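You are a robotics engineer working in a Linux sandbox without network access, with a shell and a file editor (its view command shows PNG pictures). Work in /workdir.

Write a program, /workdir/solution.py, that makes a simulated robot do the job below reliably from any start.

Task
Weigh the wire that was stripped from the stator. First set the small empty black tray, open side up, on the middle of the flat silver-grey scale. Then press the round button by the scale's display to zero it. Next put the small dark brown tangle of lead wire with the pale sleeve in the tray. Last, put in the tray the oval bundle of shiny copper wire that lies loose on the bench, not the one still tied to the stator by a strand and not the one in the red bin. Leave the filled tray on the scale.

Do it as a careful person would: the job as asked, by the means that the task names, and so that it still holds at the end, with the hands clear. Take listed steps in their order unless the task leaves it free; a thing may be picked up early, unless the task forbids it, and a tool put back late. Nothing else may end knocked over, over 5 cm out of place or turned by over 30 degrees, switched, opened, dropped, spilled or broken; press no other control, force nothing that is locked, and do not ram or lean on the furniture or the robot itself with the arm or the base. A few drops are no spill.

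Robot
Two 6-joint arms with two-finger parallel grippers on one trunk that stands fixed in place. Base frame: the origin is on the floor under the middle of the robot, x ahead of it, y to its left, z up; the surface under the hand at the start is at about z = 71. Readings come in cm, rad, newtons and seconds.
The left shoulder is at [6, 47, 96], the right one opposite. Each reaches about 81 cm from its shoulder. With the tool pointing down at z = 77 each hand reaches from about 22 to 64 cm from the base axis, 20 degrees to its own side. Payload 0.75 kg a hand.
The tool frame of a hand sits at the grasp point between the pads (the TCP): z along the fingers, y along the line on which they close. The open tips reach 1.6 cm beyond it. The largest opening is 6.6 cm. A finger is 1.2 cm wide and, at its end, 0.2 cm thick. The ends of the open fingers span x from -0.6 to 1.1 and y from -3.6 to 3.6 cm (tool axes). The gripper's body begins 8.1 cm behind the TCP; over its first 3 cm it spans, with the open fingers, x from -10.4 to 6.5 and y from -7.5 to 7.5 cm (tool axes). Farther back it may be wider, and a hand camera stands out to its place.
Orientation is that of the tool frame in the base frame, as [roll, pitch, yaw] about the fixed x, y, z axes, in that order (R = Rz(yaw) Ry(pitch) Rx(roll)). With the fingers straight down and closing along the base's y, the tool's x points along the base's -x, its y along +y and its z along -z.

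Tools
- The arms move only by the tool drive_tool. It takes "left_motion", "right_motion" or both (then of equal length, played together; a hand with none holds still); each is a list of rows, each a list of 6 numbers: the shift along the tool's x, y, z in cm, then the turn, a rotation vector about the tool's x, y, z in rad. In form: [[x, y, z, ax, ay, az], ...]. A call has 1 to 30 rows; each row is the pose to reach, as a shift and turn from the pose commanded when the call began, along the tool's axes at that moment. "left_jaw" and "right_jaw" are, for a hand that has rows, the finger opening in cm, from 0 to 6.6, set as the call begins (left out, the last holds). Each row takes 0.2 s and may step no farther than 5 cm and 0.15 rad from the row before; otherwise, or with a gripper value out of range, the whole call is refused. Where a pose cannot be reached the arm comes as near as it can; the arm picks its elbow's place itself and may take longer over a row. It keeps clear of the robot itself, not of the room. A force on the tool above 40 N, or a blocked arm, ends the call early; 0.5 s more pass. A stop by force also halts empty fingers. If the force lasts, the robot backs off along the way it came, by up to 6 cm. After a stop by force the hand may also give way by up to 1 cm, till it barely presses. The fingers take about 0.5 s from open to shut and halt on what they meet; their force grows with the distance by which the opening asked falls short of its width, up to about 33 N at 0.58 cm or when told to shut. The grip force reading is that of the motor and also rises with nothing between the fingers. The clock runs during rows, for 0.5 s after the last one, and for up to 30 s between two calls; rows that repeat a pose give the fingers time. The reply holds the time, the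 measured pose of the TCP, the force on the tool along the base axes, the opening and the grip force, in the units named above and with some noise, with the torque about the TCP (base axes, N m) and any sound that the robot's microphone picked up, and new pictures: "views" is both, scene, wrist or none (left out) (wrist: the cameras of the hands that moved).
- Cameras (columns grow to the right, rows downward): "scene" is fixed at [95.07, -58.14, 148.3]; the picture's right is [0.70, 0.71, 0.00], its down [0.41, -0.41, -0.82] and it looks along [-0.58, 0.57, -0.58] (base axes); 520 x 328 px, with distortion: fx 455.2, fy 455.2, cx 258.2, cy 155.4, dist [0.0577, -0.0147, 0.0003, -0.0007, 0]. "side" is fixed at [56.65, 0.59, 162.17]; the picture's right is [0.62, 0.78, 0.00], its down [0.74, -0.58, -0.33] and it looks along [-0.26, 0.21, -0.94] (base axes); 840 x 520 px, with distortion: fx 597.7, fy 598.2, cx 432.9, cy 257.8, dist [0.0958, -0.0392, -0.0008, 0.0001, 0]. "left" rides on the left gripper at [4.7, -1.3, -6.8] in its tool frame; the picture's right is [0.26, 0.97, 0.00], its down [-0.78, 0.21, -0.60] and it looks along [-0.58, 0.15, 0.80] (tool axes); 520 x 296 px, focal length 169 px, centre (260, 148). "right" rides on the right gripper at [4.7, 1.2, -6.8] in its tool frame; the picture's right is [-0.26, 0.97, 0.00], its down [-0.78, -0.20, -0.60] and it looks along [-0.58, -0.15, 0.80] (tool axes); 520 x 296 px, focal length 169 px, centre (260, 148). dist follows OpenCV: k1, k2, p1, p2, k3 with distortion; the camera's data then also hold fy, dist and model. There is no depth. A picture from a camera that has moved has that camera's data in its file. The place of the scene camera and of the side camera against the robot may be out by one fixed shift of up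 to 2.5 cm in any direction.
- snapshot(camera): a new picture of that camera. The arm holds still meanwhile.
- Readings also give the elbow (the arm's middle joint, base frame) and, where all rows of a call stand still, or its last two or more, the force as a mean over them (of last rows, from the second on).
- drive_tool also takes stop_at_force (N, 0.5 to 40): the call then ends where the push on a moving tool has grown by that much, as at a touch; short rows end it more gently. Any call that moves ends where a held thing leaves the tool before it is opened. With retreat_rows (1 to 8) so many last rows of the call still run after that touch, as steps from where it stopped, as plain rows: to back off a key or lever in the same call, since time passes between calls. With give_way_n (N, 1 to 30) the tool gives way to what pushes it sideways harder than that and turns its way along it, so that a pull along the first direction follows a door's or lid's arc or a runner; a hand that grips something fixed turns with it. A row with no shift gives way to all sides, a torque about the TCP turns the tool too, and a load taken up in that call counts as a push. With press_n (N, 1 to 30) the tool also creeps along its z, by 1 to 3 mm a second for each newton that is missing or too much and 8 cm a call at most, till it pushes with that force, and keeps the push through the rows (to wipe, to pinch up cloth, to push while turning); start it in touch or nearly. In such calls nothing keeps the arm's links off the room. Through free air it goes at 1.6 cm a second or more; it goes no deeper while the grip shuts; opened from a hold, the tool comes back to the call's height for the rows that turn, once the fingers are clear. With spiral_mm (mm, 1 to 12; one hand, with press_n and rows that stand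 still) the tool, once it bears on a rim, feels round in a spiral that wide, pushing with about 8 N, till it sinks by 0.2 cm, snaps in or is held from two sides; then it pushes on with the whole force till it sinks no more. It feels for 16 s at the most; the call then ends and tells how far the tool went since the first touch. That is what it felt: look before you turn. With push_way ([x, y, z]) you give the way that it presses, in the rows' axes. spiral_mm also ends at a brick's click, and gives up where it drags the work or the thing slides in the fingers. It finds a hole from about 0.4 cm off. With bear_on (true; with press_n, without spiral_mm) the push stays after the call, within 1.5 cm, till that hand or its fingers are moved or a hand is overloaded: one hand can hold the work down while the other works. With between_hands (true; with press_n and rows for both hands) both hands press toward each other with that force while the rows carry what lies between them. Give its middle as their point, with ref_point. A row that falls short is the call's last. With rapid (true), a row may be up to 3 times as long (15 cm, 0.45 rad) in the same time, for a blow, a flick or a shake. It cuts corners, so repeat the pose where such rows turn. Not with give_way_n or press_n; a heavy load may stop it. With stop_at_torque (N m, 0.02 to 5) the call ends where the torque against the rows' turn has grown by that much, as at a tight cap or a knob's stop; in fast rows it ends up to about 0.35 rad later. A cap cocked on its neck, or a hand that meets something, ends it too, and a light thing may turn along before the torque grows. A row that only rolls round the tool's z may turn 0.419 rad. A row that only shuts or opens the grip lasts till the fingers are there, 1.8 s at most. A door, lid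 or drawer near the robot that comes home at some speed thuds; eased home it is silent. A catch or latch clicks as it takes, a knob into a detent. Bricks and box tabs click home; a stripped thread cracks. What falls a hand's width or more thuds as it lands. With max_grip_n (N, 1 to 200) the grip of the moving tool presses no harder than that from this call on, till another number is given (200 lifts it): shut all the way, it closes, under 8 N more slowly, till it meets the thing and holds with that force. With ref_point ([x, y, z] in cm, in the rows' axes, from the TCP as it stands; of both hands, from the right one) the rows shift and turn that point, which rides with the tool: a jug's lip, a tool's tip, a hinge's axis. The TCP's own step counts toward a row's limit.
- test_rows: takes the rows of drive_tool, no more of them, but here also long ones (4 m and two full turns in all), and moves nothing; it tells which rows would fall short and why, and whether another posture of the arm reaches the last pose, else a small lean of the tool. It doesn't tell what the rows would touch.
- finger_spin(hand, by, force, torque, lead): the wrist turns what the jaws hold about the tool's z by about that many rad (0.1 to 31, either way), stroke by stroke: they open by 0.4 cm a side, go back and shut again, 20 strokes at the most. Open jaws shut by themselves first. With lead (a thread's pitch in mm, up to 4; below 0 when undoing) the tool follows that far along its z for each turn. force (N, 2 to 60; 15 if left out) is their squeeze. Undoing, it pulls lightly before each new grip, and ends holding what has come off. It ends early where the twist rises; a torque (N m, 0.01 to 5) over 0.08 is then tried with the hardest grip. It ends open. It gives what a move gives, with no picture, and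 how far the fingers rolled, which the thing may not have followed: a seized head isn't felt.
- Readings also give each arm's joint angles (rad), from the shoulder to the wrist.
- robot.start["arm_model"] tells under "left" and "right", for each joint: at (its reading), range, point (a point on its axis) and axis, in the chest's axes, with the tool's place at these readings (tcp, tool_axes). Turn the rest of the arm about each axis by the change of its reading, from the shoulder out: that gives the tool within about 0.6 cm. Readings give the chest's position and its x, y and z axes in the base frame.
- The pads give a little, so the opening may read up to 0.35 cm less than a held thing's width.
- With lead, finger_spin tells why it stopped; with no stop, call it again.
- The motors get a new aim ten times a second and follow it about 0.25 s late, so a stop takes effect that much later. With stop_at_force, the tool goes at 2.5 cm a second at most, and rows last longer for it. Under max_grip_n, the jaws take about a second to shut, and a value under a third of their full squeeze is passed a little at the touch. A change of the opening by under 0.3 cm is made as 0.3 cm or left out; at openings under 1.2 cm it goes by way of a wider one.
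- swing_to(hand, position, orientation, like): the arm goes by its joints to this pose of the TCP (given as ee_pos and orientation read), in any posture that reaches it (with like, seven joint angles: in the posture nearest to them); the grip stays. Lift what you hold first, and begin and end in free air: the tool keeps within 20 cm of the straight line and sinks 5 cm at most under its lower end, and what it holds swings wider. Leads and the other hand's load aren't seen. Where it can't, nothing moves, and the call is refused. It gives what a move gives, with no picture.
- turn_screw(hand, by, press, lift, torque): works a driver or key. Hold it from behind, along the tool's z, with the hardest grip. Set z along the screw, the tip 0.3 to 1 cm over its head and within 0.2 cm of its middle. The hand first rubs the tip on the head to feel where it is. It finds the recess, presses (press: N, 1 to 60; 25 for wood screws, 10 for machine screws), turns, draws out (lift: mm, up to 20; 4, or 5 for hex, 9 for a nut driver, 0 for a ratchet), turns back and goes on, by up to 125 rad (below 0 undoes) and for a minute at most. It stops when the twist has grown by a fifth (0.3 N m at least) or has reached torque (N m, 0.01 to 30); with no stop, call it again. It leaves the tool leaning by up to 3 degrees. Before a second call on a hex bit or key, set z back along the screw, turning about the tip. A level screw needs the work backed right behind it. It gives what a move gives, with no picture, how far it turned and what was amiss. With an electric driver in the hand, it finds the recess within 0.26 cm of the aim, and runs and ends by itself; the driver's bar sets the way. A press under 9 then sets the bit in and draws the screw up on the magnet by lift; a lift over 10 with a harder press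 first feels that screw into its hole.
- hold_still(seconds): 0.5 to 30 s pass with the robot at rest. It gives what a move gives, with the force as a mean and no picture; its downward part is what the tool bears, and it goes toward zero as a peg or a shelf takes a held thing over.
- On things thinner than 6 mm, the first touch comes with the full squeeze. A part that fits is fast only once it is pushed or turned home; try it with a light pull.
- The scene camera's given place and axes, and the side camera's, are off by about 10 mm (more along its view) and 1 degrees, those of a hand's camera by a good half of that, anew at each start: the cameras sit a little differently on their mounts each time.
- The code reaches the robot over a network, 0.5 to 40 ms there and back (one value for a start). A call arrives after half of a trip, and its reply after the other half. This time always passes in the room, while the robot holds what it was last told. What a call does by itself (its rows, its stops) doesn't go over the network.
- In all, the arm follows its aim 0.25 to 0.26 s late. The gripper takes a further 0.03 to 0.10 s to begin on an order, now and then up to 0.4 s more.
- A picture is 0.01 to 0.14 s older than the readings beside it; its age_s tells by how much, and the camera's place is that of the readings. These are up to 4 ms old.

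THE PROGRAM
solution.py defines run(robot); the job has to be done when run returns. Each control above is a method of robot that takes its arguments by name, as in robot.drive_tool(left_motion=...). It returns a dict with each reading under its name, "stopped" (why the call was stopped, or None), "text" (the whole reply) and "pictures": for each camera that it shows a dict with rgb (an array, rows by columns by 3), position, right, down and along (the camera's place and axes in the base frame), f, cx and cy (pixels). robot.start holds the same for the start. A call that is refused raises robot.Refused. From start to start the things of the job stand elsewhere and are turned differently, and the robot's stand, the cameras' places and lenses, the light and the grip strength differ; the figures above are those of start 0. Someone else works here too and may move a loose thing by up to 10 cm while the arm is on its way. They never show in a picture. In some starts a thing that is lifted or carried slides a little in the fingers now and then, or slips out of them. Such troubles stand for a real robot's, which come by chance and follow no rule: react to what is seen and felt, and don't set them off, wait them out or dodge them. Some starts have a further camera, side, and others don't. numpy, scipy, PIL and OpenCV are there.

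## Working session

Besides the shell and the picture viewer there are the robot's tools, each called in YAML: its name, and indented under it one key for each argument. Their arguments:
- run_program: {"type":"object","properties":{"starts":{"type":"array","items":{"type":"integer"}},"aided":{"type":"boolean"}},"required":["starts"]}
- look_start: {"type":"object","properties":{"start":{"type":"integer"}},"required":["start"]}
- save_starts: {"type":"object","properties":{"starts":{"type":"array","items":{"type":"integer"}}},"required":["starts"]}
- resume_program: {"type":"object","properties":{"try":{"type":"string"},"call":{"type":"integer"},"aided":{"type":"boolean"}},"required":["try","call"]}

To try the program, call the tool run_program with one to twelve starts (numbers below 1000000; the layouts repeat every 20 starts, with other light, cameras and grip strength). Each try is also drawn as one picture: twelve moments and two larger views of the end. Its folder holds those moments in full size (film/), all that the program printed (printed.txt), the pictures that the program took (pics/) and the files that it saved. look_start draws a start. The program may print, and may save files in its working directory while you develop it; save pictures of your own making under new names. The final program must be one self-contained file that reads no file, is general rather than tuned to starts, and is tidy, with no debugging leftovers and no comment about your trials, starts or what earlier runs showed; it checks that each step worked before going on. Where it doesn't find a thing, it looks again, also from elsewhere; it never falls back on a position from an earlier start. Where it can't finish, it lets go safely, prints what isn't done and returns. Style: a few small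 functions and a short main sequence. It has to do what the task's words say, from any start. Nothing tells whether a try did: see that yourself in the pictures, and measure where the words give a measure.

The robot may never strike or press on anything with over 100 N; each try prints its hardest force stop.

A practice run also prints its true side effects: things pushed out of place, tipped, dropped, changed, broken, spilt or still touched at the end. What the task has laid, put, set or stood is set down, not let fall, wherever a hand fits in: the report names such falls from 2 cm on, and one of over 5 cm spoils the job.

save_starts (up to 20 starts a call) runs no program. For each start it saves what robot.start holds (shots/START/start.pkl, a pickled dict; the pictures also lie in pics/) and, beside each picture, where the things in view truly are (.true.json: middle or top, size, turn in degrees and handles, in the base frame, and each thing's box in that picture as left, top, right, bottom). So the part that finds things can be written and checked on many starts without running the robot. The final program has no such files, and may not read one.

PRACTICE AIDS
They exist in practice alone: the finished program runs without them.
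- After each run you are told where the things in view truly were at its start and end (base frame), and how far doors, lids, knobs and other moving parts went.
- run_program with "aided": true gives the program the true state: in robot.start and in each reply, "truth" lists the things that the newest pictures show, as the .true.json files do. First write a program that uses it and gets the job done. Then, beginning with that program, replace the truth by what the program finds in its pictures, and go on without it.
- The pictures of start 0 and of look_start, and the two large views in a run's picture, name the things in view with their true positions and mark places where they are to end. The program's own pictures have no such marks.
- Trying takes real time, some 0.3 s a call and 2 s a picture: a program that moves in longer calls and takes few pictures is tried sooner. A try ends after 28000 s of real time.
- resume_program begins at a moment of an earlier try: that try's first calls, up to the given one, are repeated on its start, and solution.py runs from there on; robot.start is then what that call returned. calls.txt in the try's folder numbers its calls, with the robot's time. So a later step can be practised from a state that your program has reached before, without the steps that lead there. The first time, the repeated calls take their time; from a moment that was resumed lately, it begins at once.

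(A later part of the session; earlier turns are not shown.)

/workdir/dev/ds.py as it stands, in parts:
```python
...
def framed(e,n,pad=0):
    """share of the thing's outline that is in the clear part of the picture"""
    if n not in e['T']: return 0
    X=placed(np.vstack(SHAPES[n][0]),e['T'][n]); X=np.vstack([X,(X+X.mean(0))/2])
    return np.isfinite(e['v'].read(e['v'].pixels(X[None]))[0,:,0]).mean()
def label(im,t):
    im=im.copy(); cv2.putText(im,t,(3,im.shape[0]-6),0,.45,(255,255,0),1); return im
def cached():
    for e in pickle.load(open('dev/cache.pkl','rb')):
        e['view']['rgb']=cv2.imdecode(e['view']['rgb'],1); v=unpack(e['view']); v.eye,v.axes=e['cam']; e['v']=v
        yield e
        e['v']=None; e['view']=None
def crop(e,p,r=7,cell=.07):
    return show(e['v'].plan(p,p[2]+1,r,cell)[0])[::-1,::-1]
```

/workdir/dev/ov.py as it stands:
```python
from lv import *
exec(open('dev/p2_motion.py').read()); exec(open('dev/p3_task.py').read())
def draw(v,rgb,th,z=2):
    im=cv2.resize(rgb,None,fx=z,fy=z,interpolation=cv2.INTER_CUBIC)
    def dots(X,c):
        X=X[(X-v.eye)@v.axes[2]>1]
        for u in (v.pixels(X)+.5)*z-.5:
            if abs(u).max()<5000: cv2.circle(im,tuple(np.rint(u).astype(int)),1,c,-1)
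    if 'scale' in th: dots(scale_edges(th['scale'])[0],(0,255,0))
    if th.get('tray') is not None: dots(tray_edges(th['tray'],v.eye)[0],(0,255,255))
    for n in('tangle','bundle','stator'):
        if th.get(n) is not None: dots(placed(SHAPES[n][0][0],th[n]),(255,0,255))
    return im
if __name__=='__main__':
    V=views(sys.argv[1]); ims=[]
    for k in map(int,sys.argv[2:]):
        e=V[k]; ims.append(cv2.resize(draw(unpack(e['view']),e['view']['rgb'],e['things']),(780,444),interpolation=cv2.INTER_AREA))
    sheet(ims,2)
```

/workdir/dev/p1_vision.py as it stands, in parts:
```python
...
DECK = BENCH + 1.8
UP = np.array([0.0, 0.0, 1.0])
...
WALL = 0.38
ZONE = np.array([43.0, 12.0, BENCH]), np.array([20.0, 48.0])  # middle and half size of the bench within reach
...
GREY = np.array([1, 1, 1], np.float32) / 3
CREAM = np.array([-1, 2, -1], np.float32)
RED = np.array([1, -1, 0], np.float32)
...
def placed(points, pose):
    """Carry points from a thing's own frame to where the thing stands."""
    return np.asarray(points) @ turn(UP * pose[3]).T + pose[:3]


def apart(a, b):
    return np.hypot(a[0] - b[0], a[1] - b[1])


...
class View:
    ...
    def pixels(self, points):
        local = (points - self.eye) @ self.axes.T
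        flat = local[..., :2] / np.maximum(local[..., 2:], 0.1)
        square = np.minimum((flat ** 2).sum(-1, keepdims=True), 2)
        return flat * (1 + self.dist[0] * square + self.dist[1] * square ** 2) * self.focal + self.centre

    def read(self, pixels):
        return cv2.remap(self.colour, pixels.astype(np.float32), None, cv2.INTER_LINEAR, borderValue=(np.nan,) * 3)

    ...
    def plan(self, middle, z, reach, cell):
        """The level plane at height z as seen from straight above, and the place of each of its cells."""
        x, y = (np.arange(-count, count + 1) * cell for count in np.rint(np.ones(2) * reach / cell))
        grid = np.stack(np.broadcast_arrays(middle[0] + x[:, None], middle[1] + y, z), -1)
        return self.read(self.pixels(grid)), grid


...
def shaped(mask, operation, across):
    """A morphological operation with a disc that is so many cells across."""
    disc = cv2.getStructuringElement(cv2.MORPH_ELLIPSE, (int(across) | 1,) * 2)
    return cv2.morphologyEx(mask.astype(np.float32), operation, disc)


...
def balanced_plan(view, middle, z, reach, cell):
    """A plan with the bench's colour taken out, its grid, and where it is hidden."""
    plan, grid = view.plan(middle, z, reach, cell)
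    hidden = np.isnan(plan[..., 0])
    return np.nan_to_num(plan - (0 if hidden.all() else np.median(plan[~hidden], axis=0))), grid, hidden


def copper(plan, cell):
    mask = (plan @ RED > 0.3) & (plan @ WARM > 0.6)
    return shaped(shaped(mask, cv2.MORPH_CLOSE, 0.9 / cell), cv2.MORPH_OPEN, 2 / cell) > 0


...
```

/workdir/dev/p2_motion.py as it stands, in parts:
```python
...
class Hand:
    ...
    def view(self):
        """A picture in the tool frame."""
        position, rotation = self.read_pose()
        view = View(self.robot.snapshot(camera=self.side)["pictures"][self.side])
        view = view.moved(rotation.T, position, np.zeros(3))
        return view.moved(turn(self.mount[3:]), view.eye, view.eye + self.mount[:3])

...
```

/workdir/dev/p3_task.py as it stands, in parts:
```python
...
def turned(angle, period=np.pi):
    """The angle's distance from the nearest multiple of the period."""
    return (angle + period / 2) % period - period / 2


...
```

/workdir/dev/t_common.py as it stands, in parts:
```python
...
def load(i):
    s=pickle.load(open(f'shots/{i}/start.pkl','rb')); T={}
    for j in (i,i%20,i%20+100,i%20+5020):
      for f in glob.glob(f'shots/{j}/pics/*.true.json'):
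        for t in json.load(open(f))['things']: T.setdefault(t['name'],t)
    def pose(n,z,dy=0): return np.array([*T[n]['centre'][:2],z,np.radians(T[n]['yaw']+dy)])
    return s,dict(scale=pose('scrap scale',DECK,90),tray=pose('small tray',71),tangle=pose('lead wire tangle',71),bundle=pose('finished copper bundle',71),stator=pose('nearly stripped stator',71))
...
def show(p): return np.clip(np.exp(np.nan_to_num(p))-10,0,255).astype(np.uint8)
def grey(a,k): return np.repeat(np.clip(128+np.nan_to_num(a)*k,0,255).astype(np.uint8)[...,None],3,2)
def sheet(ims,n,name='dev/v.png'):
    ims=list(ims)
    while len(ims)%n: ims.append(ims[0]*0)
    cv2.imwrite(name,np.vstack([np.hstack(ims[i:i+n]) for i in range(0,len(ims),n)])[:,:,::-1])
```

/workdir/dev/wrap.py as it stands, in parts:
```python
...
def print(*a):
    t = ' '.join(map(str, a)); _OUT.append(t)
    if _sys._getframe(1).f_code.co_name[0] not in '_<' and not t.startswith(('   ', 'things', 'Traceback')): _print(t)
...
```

View /workdir/dev/v.png

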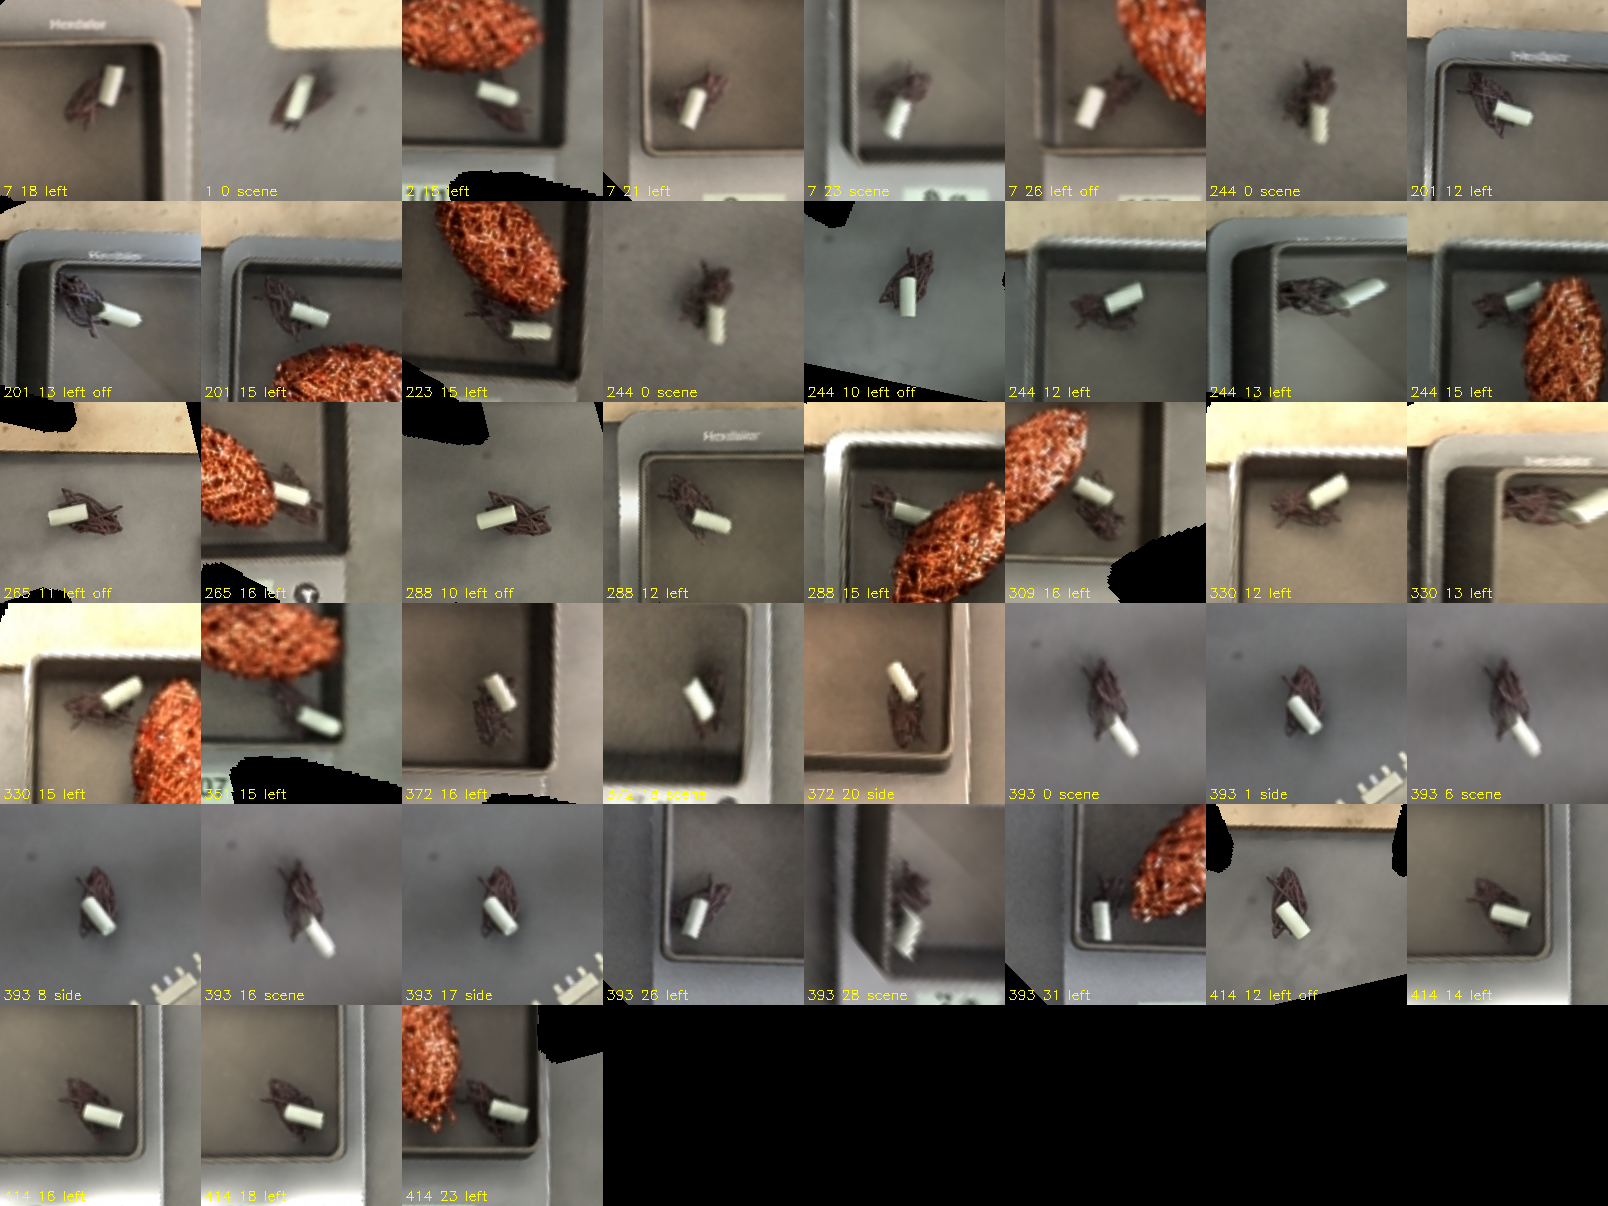

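```bash
cd /workdir; python - <<'E'
import glob,re,pickle,numpy as np
for d in sorted(glob.glob('runs/00[78]*')+glob.glob('runs/01*')):
    L=pickle.load(open(d+'/log.pkl','rb')); last={}; ev=[]
    for e in L:
        if e['kind']!='call': continue
        for t in e['reply'].get('truth') or []:
            if 'centre' not in t or t['centre'][1]<-55: continue
            n=t['name']
            if n in last and np.linalg.norm(np.subtract(last[n],t['centre']))>0.6: ev.append(f"#{e['n']} {n.split()[-1]} {np.round(last[n]).astype(int)}>{np.round(t['centre']).astype(int)}")
            last[n]=t['centre']
    print(d[5:],' | '.join(x for x in ev if 'tray' in x or 'tangle' in x or 'bundle' in x or 'scale' in x or 'stator' in x)[:600])
E
```

```text
007_start7 #20 tray [ 31 -17  72]>[ 31 -18  76] | #22 tray [ 31 -18  76]>[42  3 76] | #26 tray [43  4 76]>[43  4 74] | #54 tangle [46 34 72]>[46 34 78] | #56 tangle [46 34 78]>[48  4 78] | #57 tangle [48  4 78]>[45  1 78] | #60 tangle [45  1 78]>[45  0 74] | #63 tray [43  4 74]>[43  4 74] | #63 tangle [45  0 74]>[46  1 74] | #64 tray [43  4 74]>[42  5 74] | #64 tangle [46  1 74]>[45  2 74]
008_start1 #21 tray [ 41 -14  72]>[ 41 -14  76] | #22 tray [ 41 -14  76]>[48  8 76] | #24 tray [48  8 76]>[48  8 74]
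008_start2 #21 tray [ 37 -20  72]>[ 37 -20  76] | #22 tray [ 37 -20  76]>[43  2 77] | #25 tray [43  3 76]>[43  3 74] | #46 tangle [44 42 72]>[45 41 78] | #47 tangle [45 41 78]>[40  0 78] | #48 tangle [40  0 78]>[40 -1 78] | #50 tangle [40 -1 78]>[40 -1 74] | #62 bundle [42 23 73]>[42 23 79] | #63 bundle [42 23 79]>[44  8 79] | #64 bundle [44  8 79]>[45  4 80] | #67 bundle [45  3 80]>[45  3 76]
008_start6 #20 tray [ 38 -10  72]>[ 38 -10  75] | #21 tray [ 38 -10  75]>[ 38 -10  76] | #22 tray [ 38 -10  76]>[44 13 77] | #26 tray [44 13 76]>[44 13 74] | #46 tangle [45 43 72]>[45 43 79] | #47 tangle [45 43 79]>[41 17 78] | #48 tangle [41 17 78]>[41 17 78] | #50 tangle [41 17 78]>[41 17 75] | #62 bundle [44 29 73]>[44 29 79] | #63 bundle [44 29 79]>[44 12 80] | #65 bundle [44 12 80]>[44 12 76]
008_start7 #32 tray [ 31 -17  72]>[ 31 -17  76] | #33 tray [ 31 -17  76]>[45  0 76] | #34 tray [45  0 76]>[42  3 76] | #36 tray [42  3 76]>[42  3 74] | #48 tray [42  3 74]>[42  3 75] | #49 tray [42  3 75]>[42  3 76] | #52 tray [43  3 76]>[43  3 75] | #74 tangle [46 34 72]>[46 34 78] | #75 tangle [46 34 78]>[40  7 78] | #76 tangle [40  7 78]>[40  7 79] | #78 tangle [40  7 79]>[40  6 75] | #94 bundle [46 21 73]>[46 21 79] | #95 bundle [46 21 79]>[43  2 80] | #97 bundle [43  2 80]>[44  1 76]
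010_start201 #22 tray [ 41 -13  72]>[ 41 -13  76] | #23 tray [ 41 -13  76]>[48  8 76] | #26 tray [48  8 76]>[48  8 74] | #46 tangle [52 51 72]>[52 51 78] | #47 tangle [52 51 78]>[51 12 77] | #48 tangle [51 12 77]>[51 12 78] | #50 tangle [51 12 78]>[52 12 74] | #62 bundle [51 24 73]>[50 24 79] | #63 bundle [50 24 79]>[47  8 80] | #66 bundle [46  8 80]>[46  8 76]
011_start223 #21 tray [ 39 -20  72]>[ 39 -20  76] | #22 tray [ 39 -20  76]>[48  7 76] | #25 tray [48  7 77]>[48  7 74] | #46 tangle [50 38 72]>[50 38 78] | #47 tangle [50 38 78]>[45  5 78] | #48 tangle [45  5 78]>[45  5 78] | #50 tangle [45  5 78]>[45  5 75] | #61 bundle [48 26 73]>[48 26 73] | #62 bundle [48 26 73]>[48 26 79] | #63 bundle [48 26 79]>[48 15 82] | #64 bundle [48 15 82]>[50  7 81] | #65 bundle [50  7 81]>[50  7 81] | #67 bundle [50  7 81]>[50  7 78] | #68 bundle [50  7 78]>[50  6 76]
011_start244 #22 tray [ 45 -18  72]>[ 45 -18  76] | #23 tray [ 45 -18  76]>[48  2 77] | #25 tray [48  2 77]>[48  3 74] | #45 tangle [47 36 72]>[47 36 78] | #46 tangle [47 36 78]>[51  6 79] | #50 tangle [51  5 79]>[51  5 75] | #62 bundle [50 22 73]>[50 22 79] | #63 bundle [50 22 79]>[48  2 80] | #64 bundle [48  2 80]>[47  2 79] | #67 bundle [47  2 80]>[47  2 76]
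011_start265 #23 tray [ 45 -21  72]>[ 44 -21  76] | #24 tray [ 44 -21  76]>[47  8 76] | #26 tray [47  8 76]>[48  8 74] | #47 tangle [51 38 72]>[51 38 78] | #48 tangle [51 38 78]>[45  5 78] | #49 tangle [45  5 78]>[45  4 78] | #51 tangle [45  4 78]>[45  4 75] | #64 bundle [50 24 73]>[49 24 79] | #65 bundle [49 24 79]>[50 24 80] | #66 bundle [50 24 80]>[47 11 80] | #69 bundle [47 10 80]>[47 11 76]
011_start288 #22 tray [ 37 -14  73]>[ 37 -15  76] | #23 tray [ 37 -15  76]>[42  7 76] | #26 tray [42  7 76]>[42  8 74] | #45 tangle [41 44 72]>[40 44 72] | #46 tangle [40 44 72]>[40 44 79] | #47 tangle [40 44 79]>[48 23 78] | #48 tangle [48 23 78]>[45 12 78] | #49 tangle [45 12 78]>[45 11 79] | #51 tangle [45 11 79]>[45 11 75] | #64 bundle [43 27 73]>[42 27 79] | #65 bundle [42 27 79]>[42  9 79] | #66 bundle [42  9 79]>[41  8 79] | #70 bundle [42  8 79]>[42  8 76]
011_start309 #20 tray [ 36 -14  72]>[ 36 -15  72] | #21 tray [ 36 -15  72]>[ 36 -15  76] | #22 tray [ 36 -15  76]>[49  8 76] | #27 tray [48  8 76]>[49  8 75] | #28 tray [49  8 75]>[49  8 74] | #49 tangle [43 45 72]>[43 45 78] | #50 tangle [43 45 78]>[46  5 78] | #54 tangle [46  5 78]>[47  5 75] | #55 tangle [47  5 75]>[47  5 74] | #66 bundle [51 25 73]>[51 26 79] | #67 bundle [51 26 79]>[49 10 80] | #70 bundle [48 10 80]>[48 10 76]
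011_start330 #21 tray [ 38 -24  72]>[ 38 -24  76] | #22 tray [ 38 -24  76]>[43 -2 76] | #25 tray [43 -2 76]>[43 -2 74] | #46 tangle [44 36 72]>[44 35 72] | #47 tangle [44 35 72]>[44 35 78] | #48 tangle [44 35 78]>[46  2 78] | #50 tangle [46  2 78]>[46  1 79] | #52 tangle [46  1 79]>[46  1 76] | #53 tangle [46  1 76]>[47  1 74] | #65 bundle [45 17 73]>[44 17 79] | #66 bundle [44 17 79]>[42 -4 80] | #67 bundle [42 -4 80]>[42 -4 80] | #69 bundle [42 -4 80]>[42 -4 76]
011_start351 #21 tray [ 42 -12  72]>[ 41 -13  76] | #22 tray [ 41 -13  76]>[42  8 77] | #24 tray [42  8 77]>[42  8 74] | #47 tangle [46 44 72]>[46 44 78] | #48 tangle [46 44 78]>[40  5 78] | #49 tangle [40  5 78]>[39  4 78] | #52 tangle [39  4 78]>[40  4 75] | #53 tangle [40  4 75]>[40  4 74] | #65 bundle [45 26 73]>[45 26 80] | #66 bundle [45 26 80]>[49 12 81] | #67 bundle [49 12 81]>[43  7 79] | #68 bundle [43  7 79]>[43  7 78] | #71 tangle [40  4 74]>[39  3 74] | #71 bundle [43  7 79]>[43  7 76]
011_start372 #22 tray [ 45 -18  72]>[ 45 -18  76] | #23 tray [ 45 -18  76]>[48 -8 74] | #39 tray [48 -8 74]>[48 -8 74] | #40 tray [48 -8 74]>[48 -9 76] | #41 tray [48 -9 76]>[48  2 77] | #44 tray [48  3 76]>[48  3 75] | #64 tangle [46 31 72]>[46 31 79] | #65 tangle [46 31 79]>[49 18 78] | #66 tangle [49 18 78]>[46  0 77] | #68 tangle [46  0 77]>[46 -1 78] | #70 tangle [46 -1 78]>[46 -1 75] | #90 bundle [50 20 73]>[49 20 79] | #91 bundle [49 20 79]>[48 12 81] | #92 bundle [48 12 81]>[49  6 80] | #93 bundle [49  6 80]>[48  6 80] | #95 bundle [48  6 80]>[48  6 76]
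011_start393 #32 tray [ 37 -17  72]>[ 36 -17  76] | #33 tray [ 36 -17  76]>[46  1 77] | #34 tray [46  1 77]>[44  3 77] | #35 tray [44  3 77]>[44  3 77] | #37 tray [44  3 77]>[44  3 74] | #73 tangle [42 36 72]>[42 37 72] | #74 tangle [42 37 72]>[42 37 78] | #75 tangle [42 37 78]>[41  8 78] | #78 tangle [41  8 79]>[41  8 74] | #95 bundle [45 21 73]>[45 21 79] | #96 bundle [45 21 79]>[43  5 80] | #97 bundle [43  5 80]>[43  3 80] | #100 bundle [43  3 79]>[44  3 76] | #101 tangle [41  8 74]>[40  9 74]
011_start414 #35 tray [ 41 -19  72]>[ 41 -19  76] | #36 tray [ 41 -19  76]>[43  8 76] | #38 tray [43  8 76]>[43  8 76] | #40 tray [43  8 76]>[43  8 75] | #41 tray [43  8 75]>[43  8 74] | #59 tangle [45 44 72]>[45 44 72] | #60 tangle [45 44 72]>[45 44 78] | #61 tangle [45 44 78]>[41  5 78] | #62 tangle [41  5 78]>[40  4 79] | #64 tangle [40  4 79]>[40  4 75] | #76 bundle [43 28 73]>[42 27 73] | #87 bundle [42 27 73]>[42 26 73] | #88 bundle [42 26 73]>[41 26 73] | #104 bundle [41 26 73]>[41 26 79] | #105 bundle [41 26 79]>[44  9 79] | #107 bundle [44  9 79]>[44  9 76]
```

```bash
cd /workdir; cat > dev/f3.py <<'E'
from ds import *
ims=[];rows=[]
for e in cached():
    if 'tangle' not in e['T'] or framed(e,'tangle')<.95: continue
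    T=e['T']['tangle']
    if e['hand'] and (apart(e['v'].eye,T)>22 or e['hand']['gap']<6): continue
    p,g=e['v'].plan(T,T[2]+1,4,.1); p=cv2.GaussianBlur(np.nan_to_num(p),(0,0),1.2); d=np.linalg.norm(g[...,:2]-T[:2],axis=2)
    gr=p@GREY; inner=d<2.0; ring=(d>2.8)&(d<3.6)
    w=inner&(gr<np.percentile(gr[inner],35)); s=(d<3)&(gr>np.percentile(gr[d<3],95))
    bg=np.median(p[ring],0); W=np.median(p[w],0)-bg; S=np.median(p[s],0)-bg
    rows.append((e['tag'][:2],T[2]>72.5,W@GREY,W@CREAM,W@RED,S@GREY,S@CREAM))
for tag in('sc','si','le'):
  for tr in (False,True):
    A=np.array([r[2:] for r in rows if r[0]==tag and r[1]==tr])
    if len(A): print(tag,tr,len(A),'\n',np.percentile(A,[0,10,50,90,100],axis=0))
E
python dev/f3.py; cat > dev/f4.py <<'E'
from ds import *
ims=[]
for e in cached():
    if e['who']=='survey' and e['tag']=='scene' and e['run'] in('011_start393','011_start244','008_start1'):
        p,g=e['v'].plan(ZONE[0],72,ZONE[1]+4,.15); p=p.transpose(1,0,2)[::-1].transpose(1,0,2)
        q=cv2.GaussianBlur(np.nan_to_num(p),(0,0),1.5)
        ims+= [show(p),grey(q@CREAM,500)]
sheet(ims,2)
E
python dev/f4.py
```

```text
sc False 28 
 [[-0.88 -0.18  0.1   0.47  0.  ]
 [-0.84 -0.16  0.11  0.48  0.01]
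 [-0.68 -0.13  0.16  0.55  0.06]
 [-0.59 -0.08  0.18  0.67  0.09]
 [-0.55 -0.05  0.19  0.72  0.09]]
sc True 4 
 [[-0.64 -0.21  0.04  0.65  0.  ]
 [-0.63 -0.17  0.05  0.67  0.01]
 [-0.6  -0.08  0.07  0.75  0.03]
 [-0.45 -0.06  0.14  1.01  0.05]
 [-0.39 -0.05  0.16  1.1   0.06]]
si False 23 
 [[-0.82 -0.19  0.14  0.36 -0.01]
 [-0.76 -0.18  0.15  0.44 -0.  ]
 [-0.68 -0.15  0.17  0.55  0.08]
 [-0.48 -0.12  0.2   0.72  0.09]
 [-0.44 -0.12  0.21  0.74  0.11]]
si True 1 
 [[-0.53 -0.13  0.12  0.88  0.07]
 [-0.53 -0.13  0.12  0.88  0.07]
 [-0.53 -0.13  0.12  0.88  0.07]
 [-0.53 -0.13  0.12  0.88  0.07]
 [-0.53 -0.13  0.12  0.88  0.07]]
le False 18 
 [[-0.85 -0.19  0.1   0.35 -0.03]
 [-0.74 -0.18  0.12  0.43  0.02]
 [-0.62 -0.15  0.17  0.54  0.08]
 [-0.5  -0.1   0.19  0.64  0.1 ]
 [-0.43 -0.08  0.21  0.73  0.1 ]]
le True 34 
 [[-0.85 -0.24 -0.12  0.28 -0.06]
 [-0.66 -0.15 -0.03  0.69  0.  ]
 [-0.46 -0.11  0.08  0.82  0.07]
 [-0.26 -0.03  0.13  1.08  0.15]
 [-0.02  0.04  0.24  1.24  0.22]]
```

View /workdir/dev/v.png

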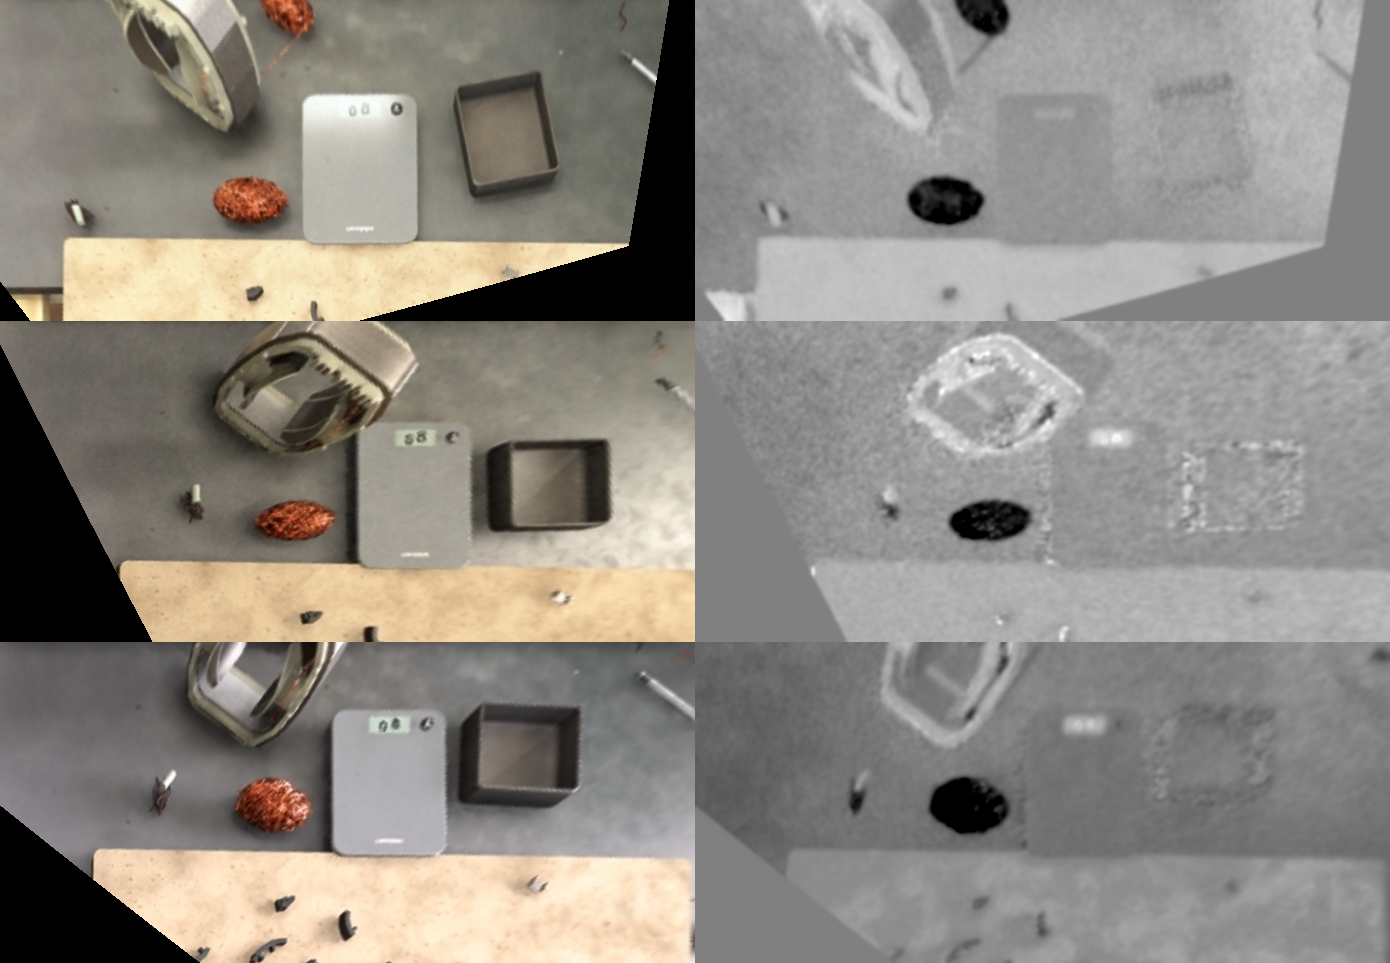

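```bash
cd /workdir; cat > dev/g1.py <<'E'
from ds import *
def blurred(a,s): return cv2.GaussianBlur(np.float32(a),(0,0),s)
def oval2(points, weights, eye, half_height):
    middle = np.average(points, 0, weights)
    slant = (middle - eye)[:2] / (middle - eye)[2] * half_height
    squares, axes = np.linalg.eigh(4 * np.cov(points[:, :2].T, aweights=weights) - np.outer(slant, slant))
    width, length = 2 * np.sqrt(np.maximum(squares, 0))
    return np.array([*(middle - UP * half_height), np.arctan2(axes[1, 1], axes[0, 1])]), length, width
def ft(view, middle, reach, cell=0.15):
    plan, grid, hidden = balanced_plan(view, middle, middle[2] + 1.3, reach + 4, cell)
    grey, cream = blurred(plan @ GREY, 0.12 / cell), blurred(plan @ CREAM, 0.25 / cell)
    free = shaped(copper(plan, cell) | hidden, cv2.MORPH_DILATE, 1.3 / cell) == 0
    maroon = np.minimum(cv2.resize(ndimage.median_filter(cream[::5, ::5], 11), cream.shape[::-1]), 0.03) - cream
    dark=shaped(grey, cv2.MORPH_BLACKHAT, 4 / cell)
    wire = np.clip(np.minimum(maroon / 0.1, dark / 0.45), 0, 1) * free
    pale = shaped(shaped(grey, cv2.MORPH_TOPHAT, 2 / cell) > 0.3, cv2.MORPH_OPEN, 0.6 / cell)
    labels, _ = ndimage.label(pale)
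    sleeve = (labels > 0) & (abs(np.bincount(labels.ravel())[labels] * cell ** 2 - 3) < 2.2) & free & (maroon<0.03)
    likeness = blurred(wire, 0.6 / cell) * (0.3 + shaped(blurred(sleeve, 0.4 / cell), cv2.MORPH_DILATE, 5 / cell))
    seed = np.unravel_index(likeness.argmax(), likeness.shape)
    near = (np.linalg.norm(grid - grid[seed], axis=2) < 3.8) & free
    labels, _ = ndimage.label(shaped(near & ((wire > 0.4) | sleeve), cv2.MORPH_CLOSE, 0.9 / cell))
    m=labels==labels[seed]
    if not labels[seed] or m.sum()<5: return None,likeness[seed],0,0,(plan,wire,sleeve,m)
    pose,l,w=oval2(grid[m],None,view.eye,1.3)
    return pose,likeness[seed],l,w,(plan,wire,sleeve,m)
if __name__=='__main__':
  R={};ims=[]
  def pic(dbg,p,grid0,txt):
    pass
  for e in cached():
    if 'tangle' not in e['T']: continue
    T=e['T']['tangle']; fr=framed(e,'tangle'); jobs=[]
    if e['hand'] and e['hand']['gap']<6: continue
    if fr>.95 and (not e['hand'] or apart(e['v'].eye,T)<22): jobs.append(('tray' if T[2]>72.5 else 'near',np.array([T[0]+1,T[1]-1,71 if T[2]<72.5 else DECK+WALL]),8))
    if not e['hand'] and T[2]<72.5: jobs.append(('zone',*ZONE))
    if not e['hand'] and T[2]>72.5: jobs.append(('zone2',*ZONE))
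    if e['hand']:
        m=e['hand']['pose'][0].copy(); m[2]=71
        jobs.append(('sweep',m,18))
    for kind,mid,reach in jobs:
        p,s,l,w,dbg=ft(e['v'],mid,reach)
        hit=p is not None and apart(p,T)<2.2
        R.setdefault((kind,hit),[]).append((s,l,w,apart(p,T) if hit else 0,abs(np.degrees(turned(p[3]-T[3]))) if hit else 0))
        if (not hit and p is not None and (s>.35 or kind in('near','tray','zone'))) or (hit and s<.35):
            ims.append(label(crop(e,p),f"{e['run'][9:]} {e['k']} {kind[:2]} {s:.2f} {l:.1f} {w:.1f}"))
  for k in sorted(R): print(k,len(R[k]),'\n',np.percentile(R[k],[0,10,50,90,100],axis=0).T)
  print(len(ims)); sheet(ims[:48],8)
E
time python dev/g1.py
```

```text
('near', np.True_) 69 
 [[ 0.64  0.81  0.96  1.06  1.15]
 [ 3.29  4.58  4.99  5.74  6.23]
 [ 1.42  2.14  2.71  2.91  3.  ]
 [ 0.06  0.14  0.43  1.22  1.48]
 [ 0.12  1.46  5.61 27.15 78.99]]
('sweep', np.False_) 165 
 [[0.   0.07 0.23 0.57 0.88]
 [0.   0.   2.   5.17 8.19]
 [0.   0.   0.   2.7  4.12]
 [0.   0.   0.   0.   0.  ]
 [0.   0.   0.   0.   0.  ]]
('sweep', np.True_) 57 
 [[ 0.15  0.67  0.95  1.01  1.09]
 [ 1.62  4.63  5.1   5.8   7.14]
 [ 0.    2.29  2.84  3.6   4.91]
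 [ 0.13  0.28  0.74  1.29  2.12]
 [ 0.25  1.34  4.92 27.43 75.97]]
('tray', np.True_) 39 
 [[ 0.47  0.71  0.89  1.    1.13]
 [ 2.89  4.43  5.17  6.25  6.52]
 [ 1.58  2.31  2.79  3.53  4.73]
 [ 0.09  0.23  0.63  1.11  1.73]
 [ 0.03  2.06  6.86 30.18 58.51]]
('zone', np.False_) 2 
 [[0.86 0.86 0.86 0.86 0.86]
 [5.79 5.79 5.79 5.8  5.8 ]
 [3.09 3.09 3.11 3.13 3.13]
 [0.   0.   0.   0.   0.  ]
 [0.   0.   0.   0.   0.  ]]
('zone', np.True_) 49 
 [[ 0.64  0.8   0.99  1.08  1.15]
 [ 3.26  4.52  5.04  5.7   5.99]
 [ 1.62  2.17  2.68  2.86  2.97]
 [ 0.06  0.14  0.33  0.72  1.48]
 [ 0.75  1.78  6.85 28.59 78.17]]
('zone2', np.False_) 1 
 [[0.96 0.96 0.96 0.96 0.96]
 [5.38 5.38 5.38 5.38 5.38]
 [1.96 1.96 1.96 1.96 1.96]
 [0.   0.   0.   0.   0.  ]
 [0.   0.   0.   0.   0.  ]]
('zone2', np.True_) 4 
 [[ 0.48  0.61  1.    1.13  1.14]
 [ 4.24  4.51  5.38  6.41  6.73]
 [ 2.78  2.83  2.97  3.68  3.97]
 [ 0.6   0.62  0.85  1.43  1.6 ]
 [ 2.94  4.9   9.62 10.27 10.48]]
45
real	0m24.437s
user	0m23.953s
sys	0m0.726s
```

View /workdir/dev/v.png

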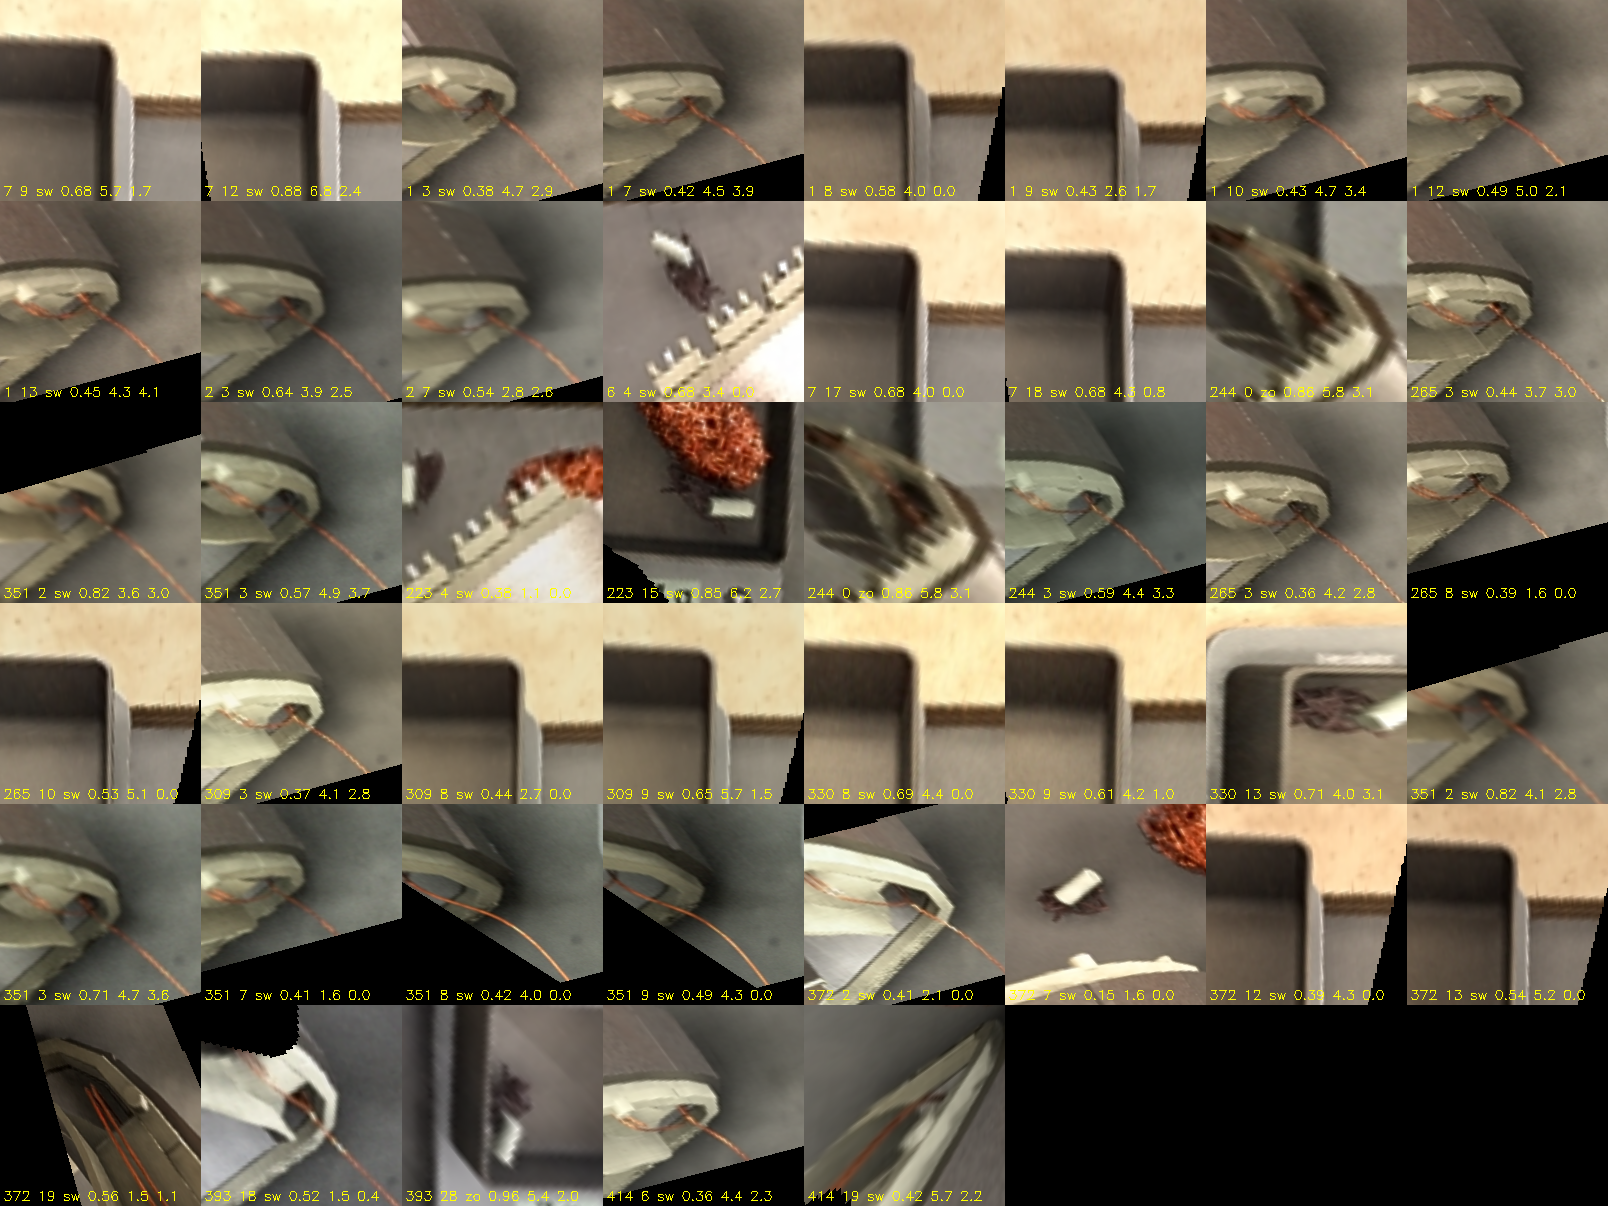

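```bash
cd /workdir; cat > dev/g2.py <<'E'
from g1 import *
ims=[]
for e in cached():
    if 'tangle' not in e['T']: continue
    T=e['T']['tangle']; fr=framed(e,'tangle')
    if e['hand'] and e['hand']['gap']<6 or T[2]>72.5: continue
    if not(fr>.95 and (not e['hand'] or apart(e['v'].eye,T)<22)): continue
    mid=np.array([T[0],T[1],71]); p,s,l,w,(plan,wire,sleeve,m)=ft(e['v'],mid,8)
    dy=np.degrees(turned(p[3]-T[3]))
    if e['hand'] or abs(dy)>25:
        c=slice(80-30,80+31); im=show(e['v'].plan(mid,72.3,4.5,.05)[0]); k=im.shape[0]
        def dot(X,col):
            for q in X: cv2.circle(im,(int((q[1]-mid[1])/.05+k//2),int((q[0]-mid[0])/.05+k//2)),1,col,-1)
        ring=np.array([(2.4*np.cos(a),1.2*np.sin(a),0) for a in np.arange(24)*np.pi/12])
        dot(placed(ring,T),(0,255,0)); dot(placed(ring*[l/4.8,w/2.4,1],p),(255,0,255))
        d=np.stack([wire[c,c]*255,sleeve[c,c]*255,m[c,c]*120],-1).astype(np.uint8)
        ims+=[label(im,f"{e['run'][9:]} {e['k']} {e['tag'][:2]} {dy:.0f}"),cv2.resize(d,(k,k),interpolation=0)]
print(len(ims)); sheet(ims[:56],8)
E
time python dev/g2.py; python - <<'E'
import json,glob
for t in json.load(open(glob.glob('/workdir/shots/0/pics/*side*.true.json')[0]))['things']:
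    if 'tangle' in t['name'] or 'bundle' in t['name'] or 'stator' in t['name'] or 'frame' in t['name']: print(t)
E
```

```text
54
{'name': 'lead wire tangle', 'centre': [41.7, 43.8, 72.2], 'size': [4.8, 2.4, 2.3], 'yaw': -45.0, 'tilt': 0, 'foot_top_z': [71.0, 73.3], 'box': [581, 201, 600, 229]}
{'name': 'finished copper bundle', 'centre': [46.6, 33.1, 73.3], 'size': [10.1, 5.0, 4.6], 'yaw': -91.0, 'tilt': 0, 'foot_top_z': [71.0, 75.6], 'box': [534, 249, 595, 302]}
{'name': 'terminal winding frame', 'centre': [31.6, 38.1, 79.2], 'size': [16.9, 3.0, 15.2], 'yaw': -53.0, 'tilt': 0, 'foot_top_z': [71.6, 86.8], 'box': [507, 128, 548, 228]}
{'name': 'nearly stripped stator', 'centre': [28.3, 35.6, 79.1], 'size': [18.2, 5.2, 16.1], 'yaw': -53.0, 'tilt': 0, 'foot_top_z': [71.0, 87.1], 'box': [472, 116, 530, 231]}
{'name': 'plain winding frame', 'centre': [25.0, 33.1, 79.1], 'size': [16.9, 3.0, 14.9], 'yaw': -53.0, 'tilt': 0, 'foot_top_z': [71.6, 86.5], 'box': [459, 102, 491, 219]}
real	0m4.873s
user	0m4.769s
sys	0m0.201s
```

View /workdir/dev/v.png

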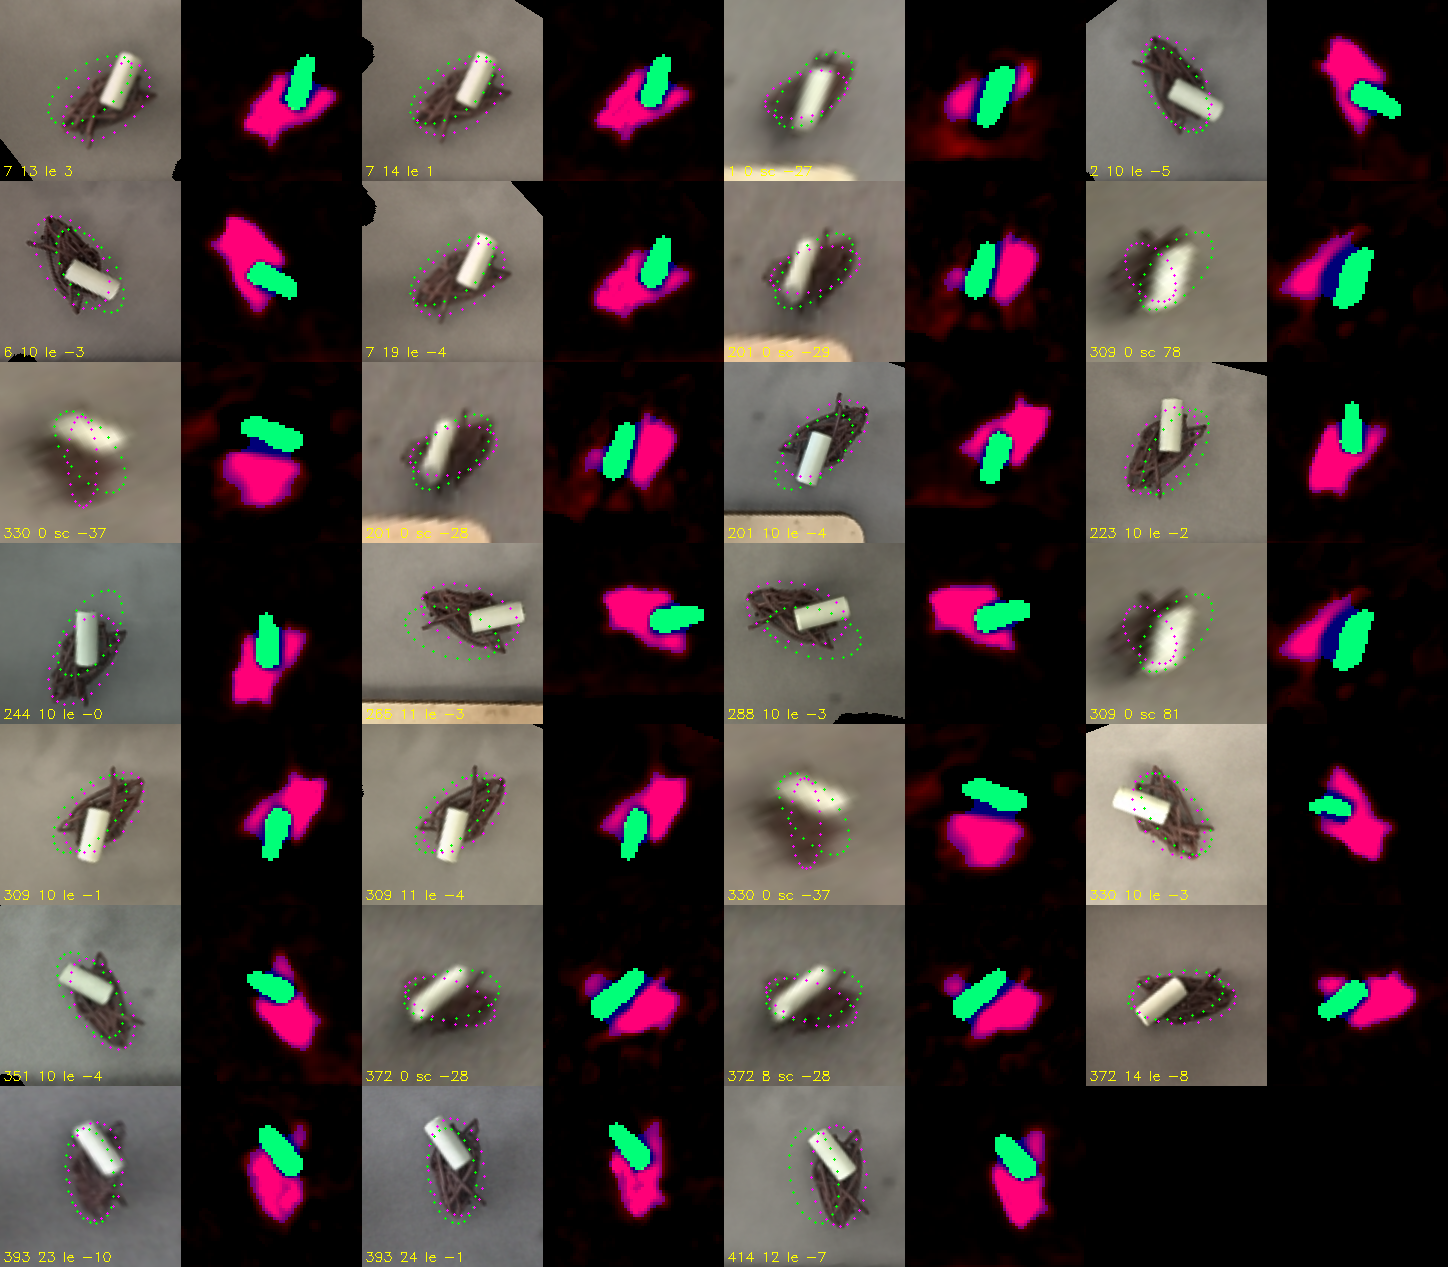

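```bash
cd /workdir; cat > dev/s1.py <<'E'
from ds import *
G={}
for e in cached():
    if e['who'].startswith('survey'): G.setdefault(e['run'],[]).append(dict(e))
ims=[]
MIX=np.array([-2,3,-1],np.float32)
for r in ['008_start1','011_start244','011_start309','011_start351','011_start393']:
    row=[]
    for e in G[r]:
        if e['tag']=='side' : continue
        v=e['v']; T=e['T'].get('stator')
        c=v.pixels(T[:3]+8*UP); rad=v.focal[0]*16/np.linalg.norm(v.eye-T[:3]-8*UP)
        uu=np.stack(np.meshgrid(np.linspace(-rad,rad,200)+c[0],np.linspace(-rad,rad,200)+c[1]),-1)
        p=v.read(uu); 
        bg=np.nanmedian(v.plan(ZONE[0],71,ZONE[1],1)[0].reshape(-1,3),0)
        row+=[show(p),grey((p-bg)@MIX,400)]
    ims+=(row+[row[0]*0]*8)[:8]
sheet(ims,8)
E
python dev/s1.py
```

```text
(no output)
```

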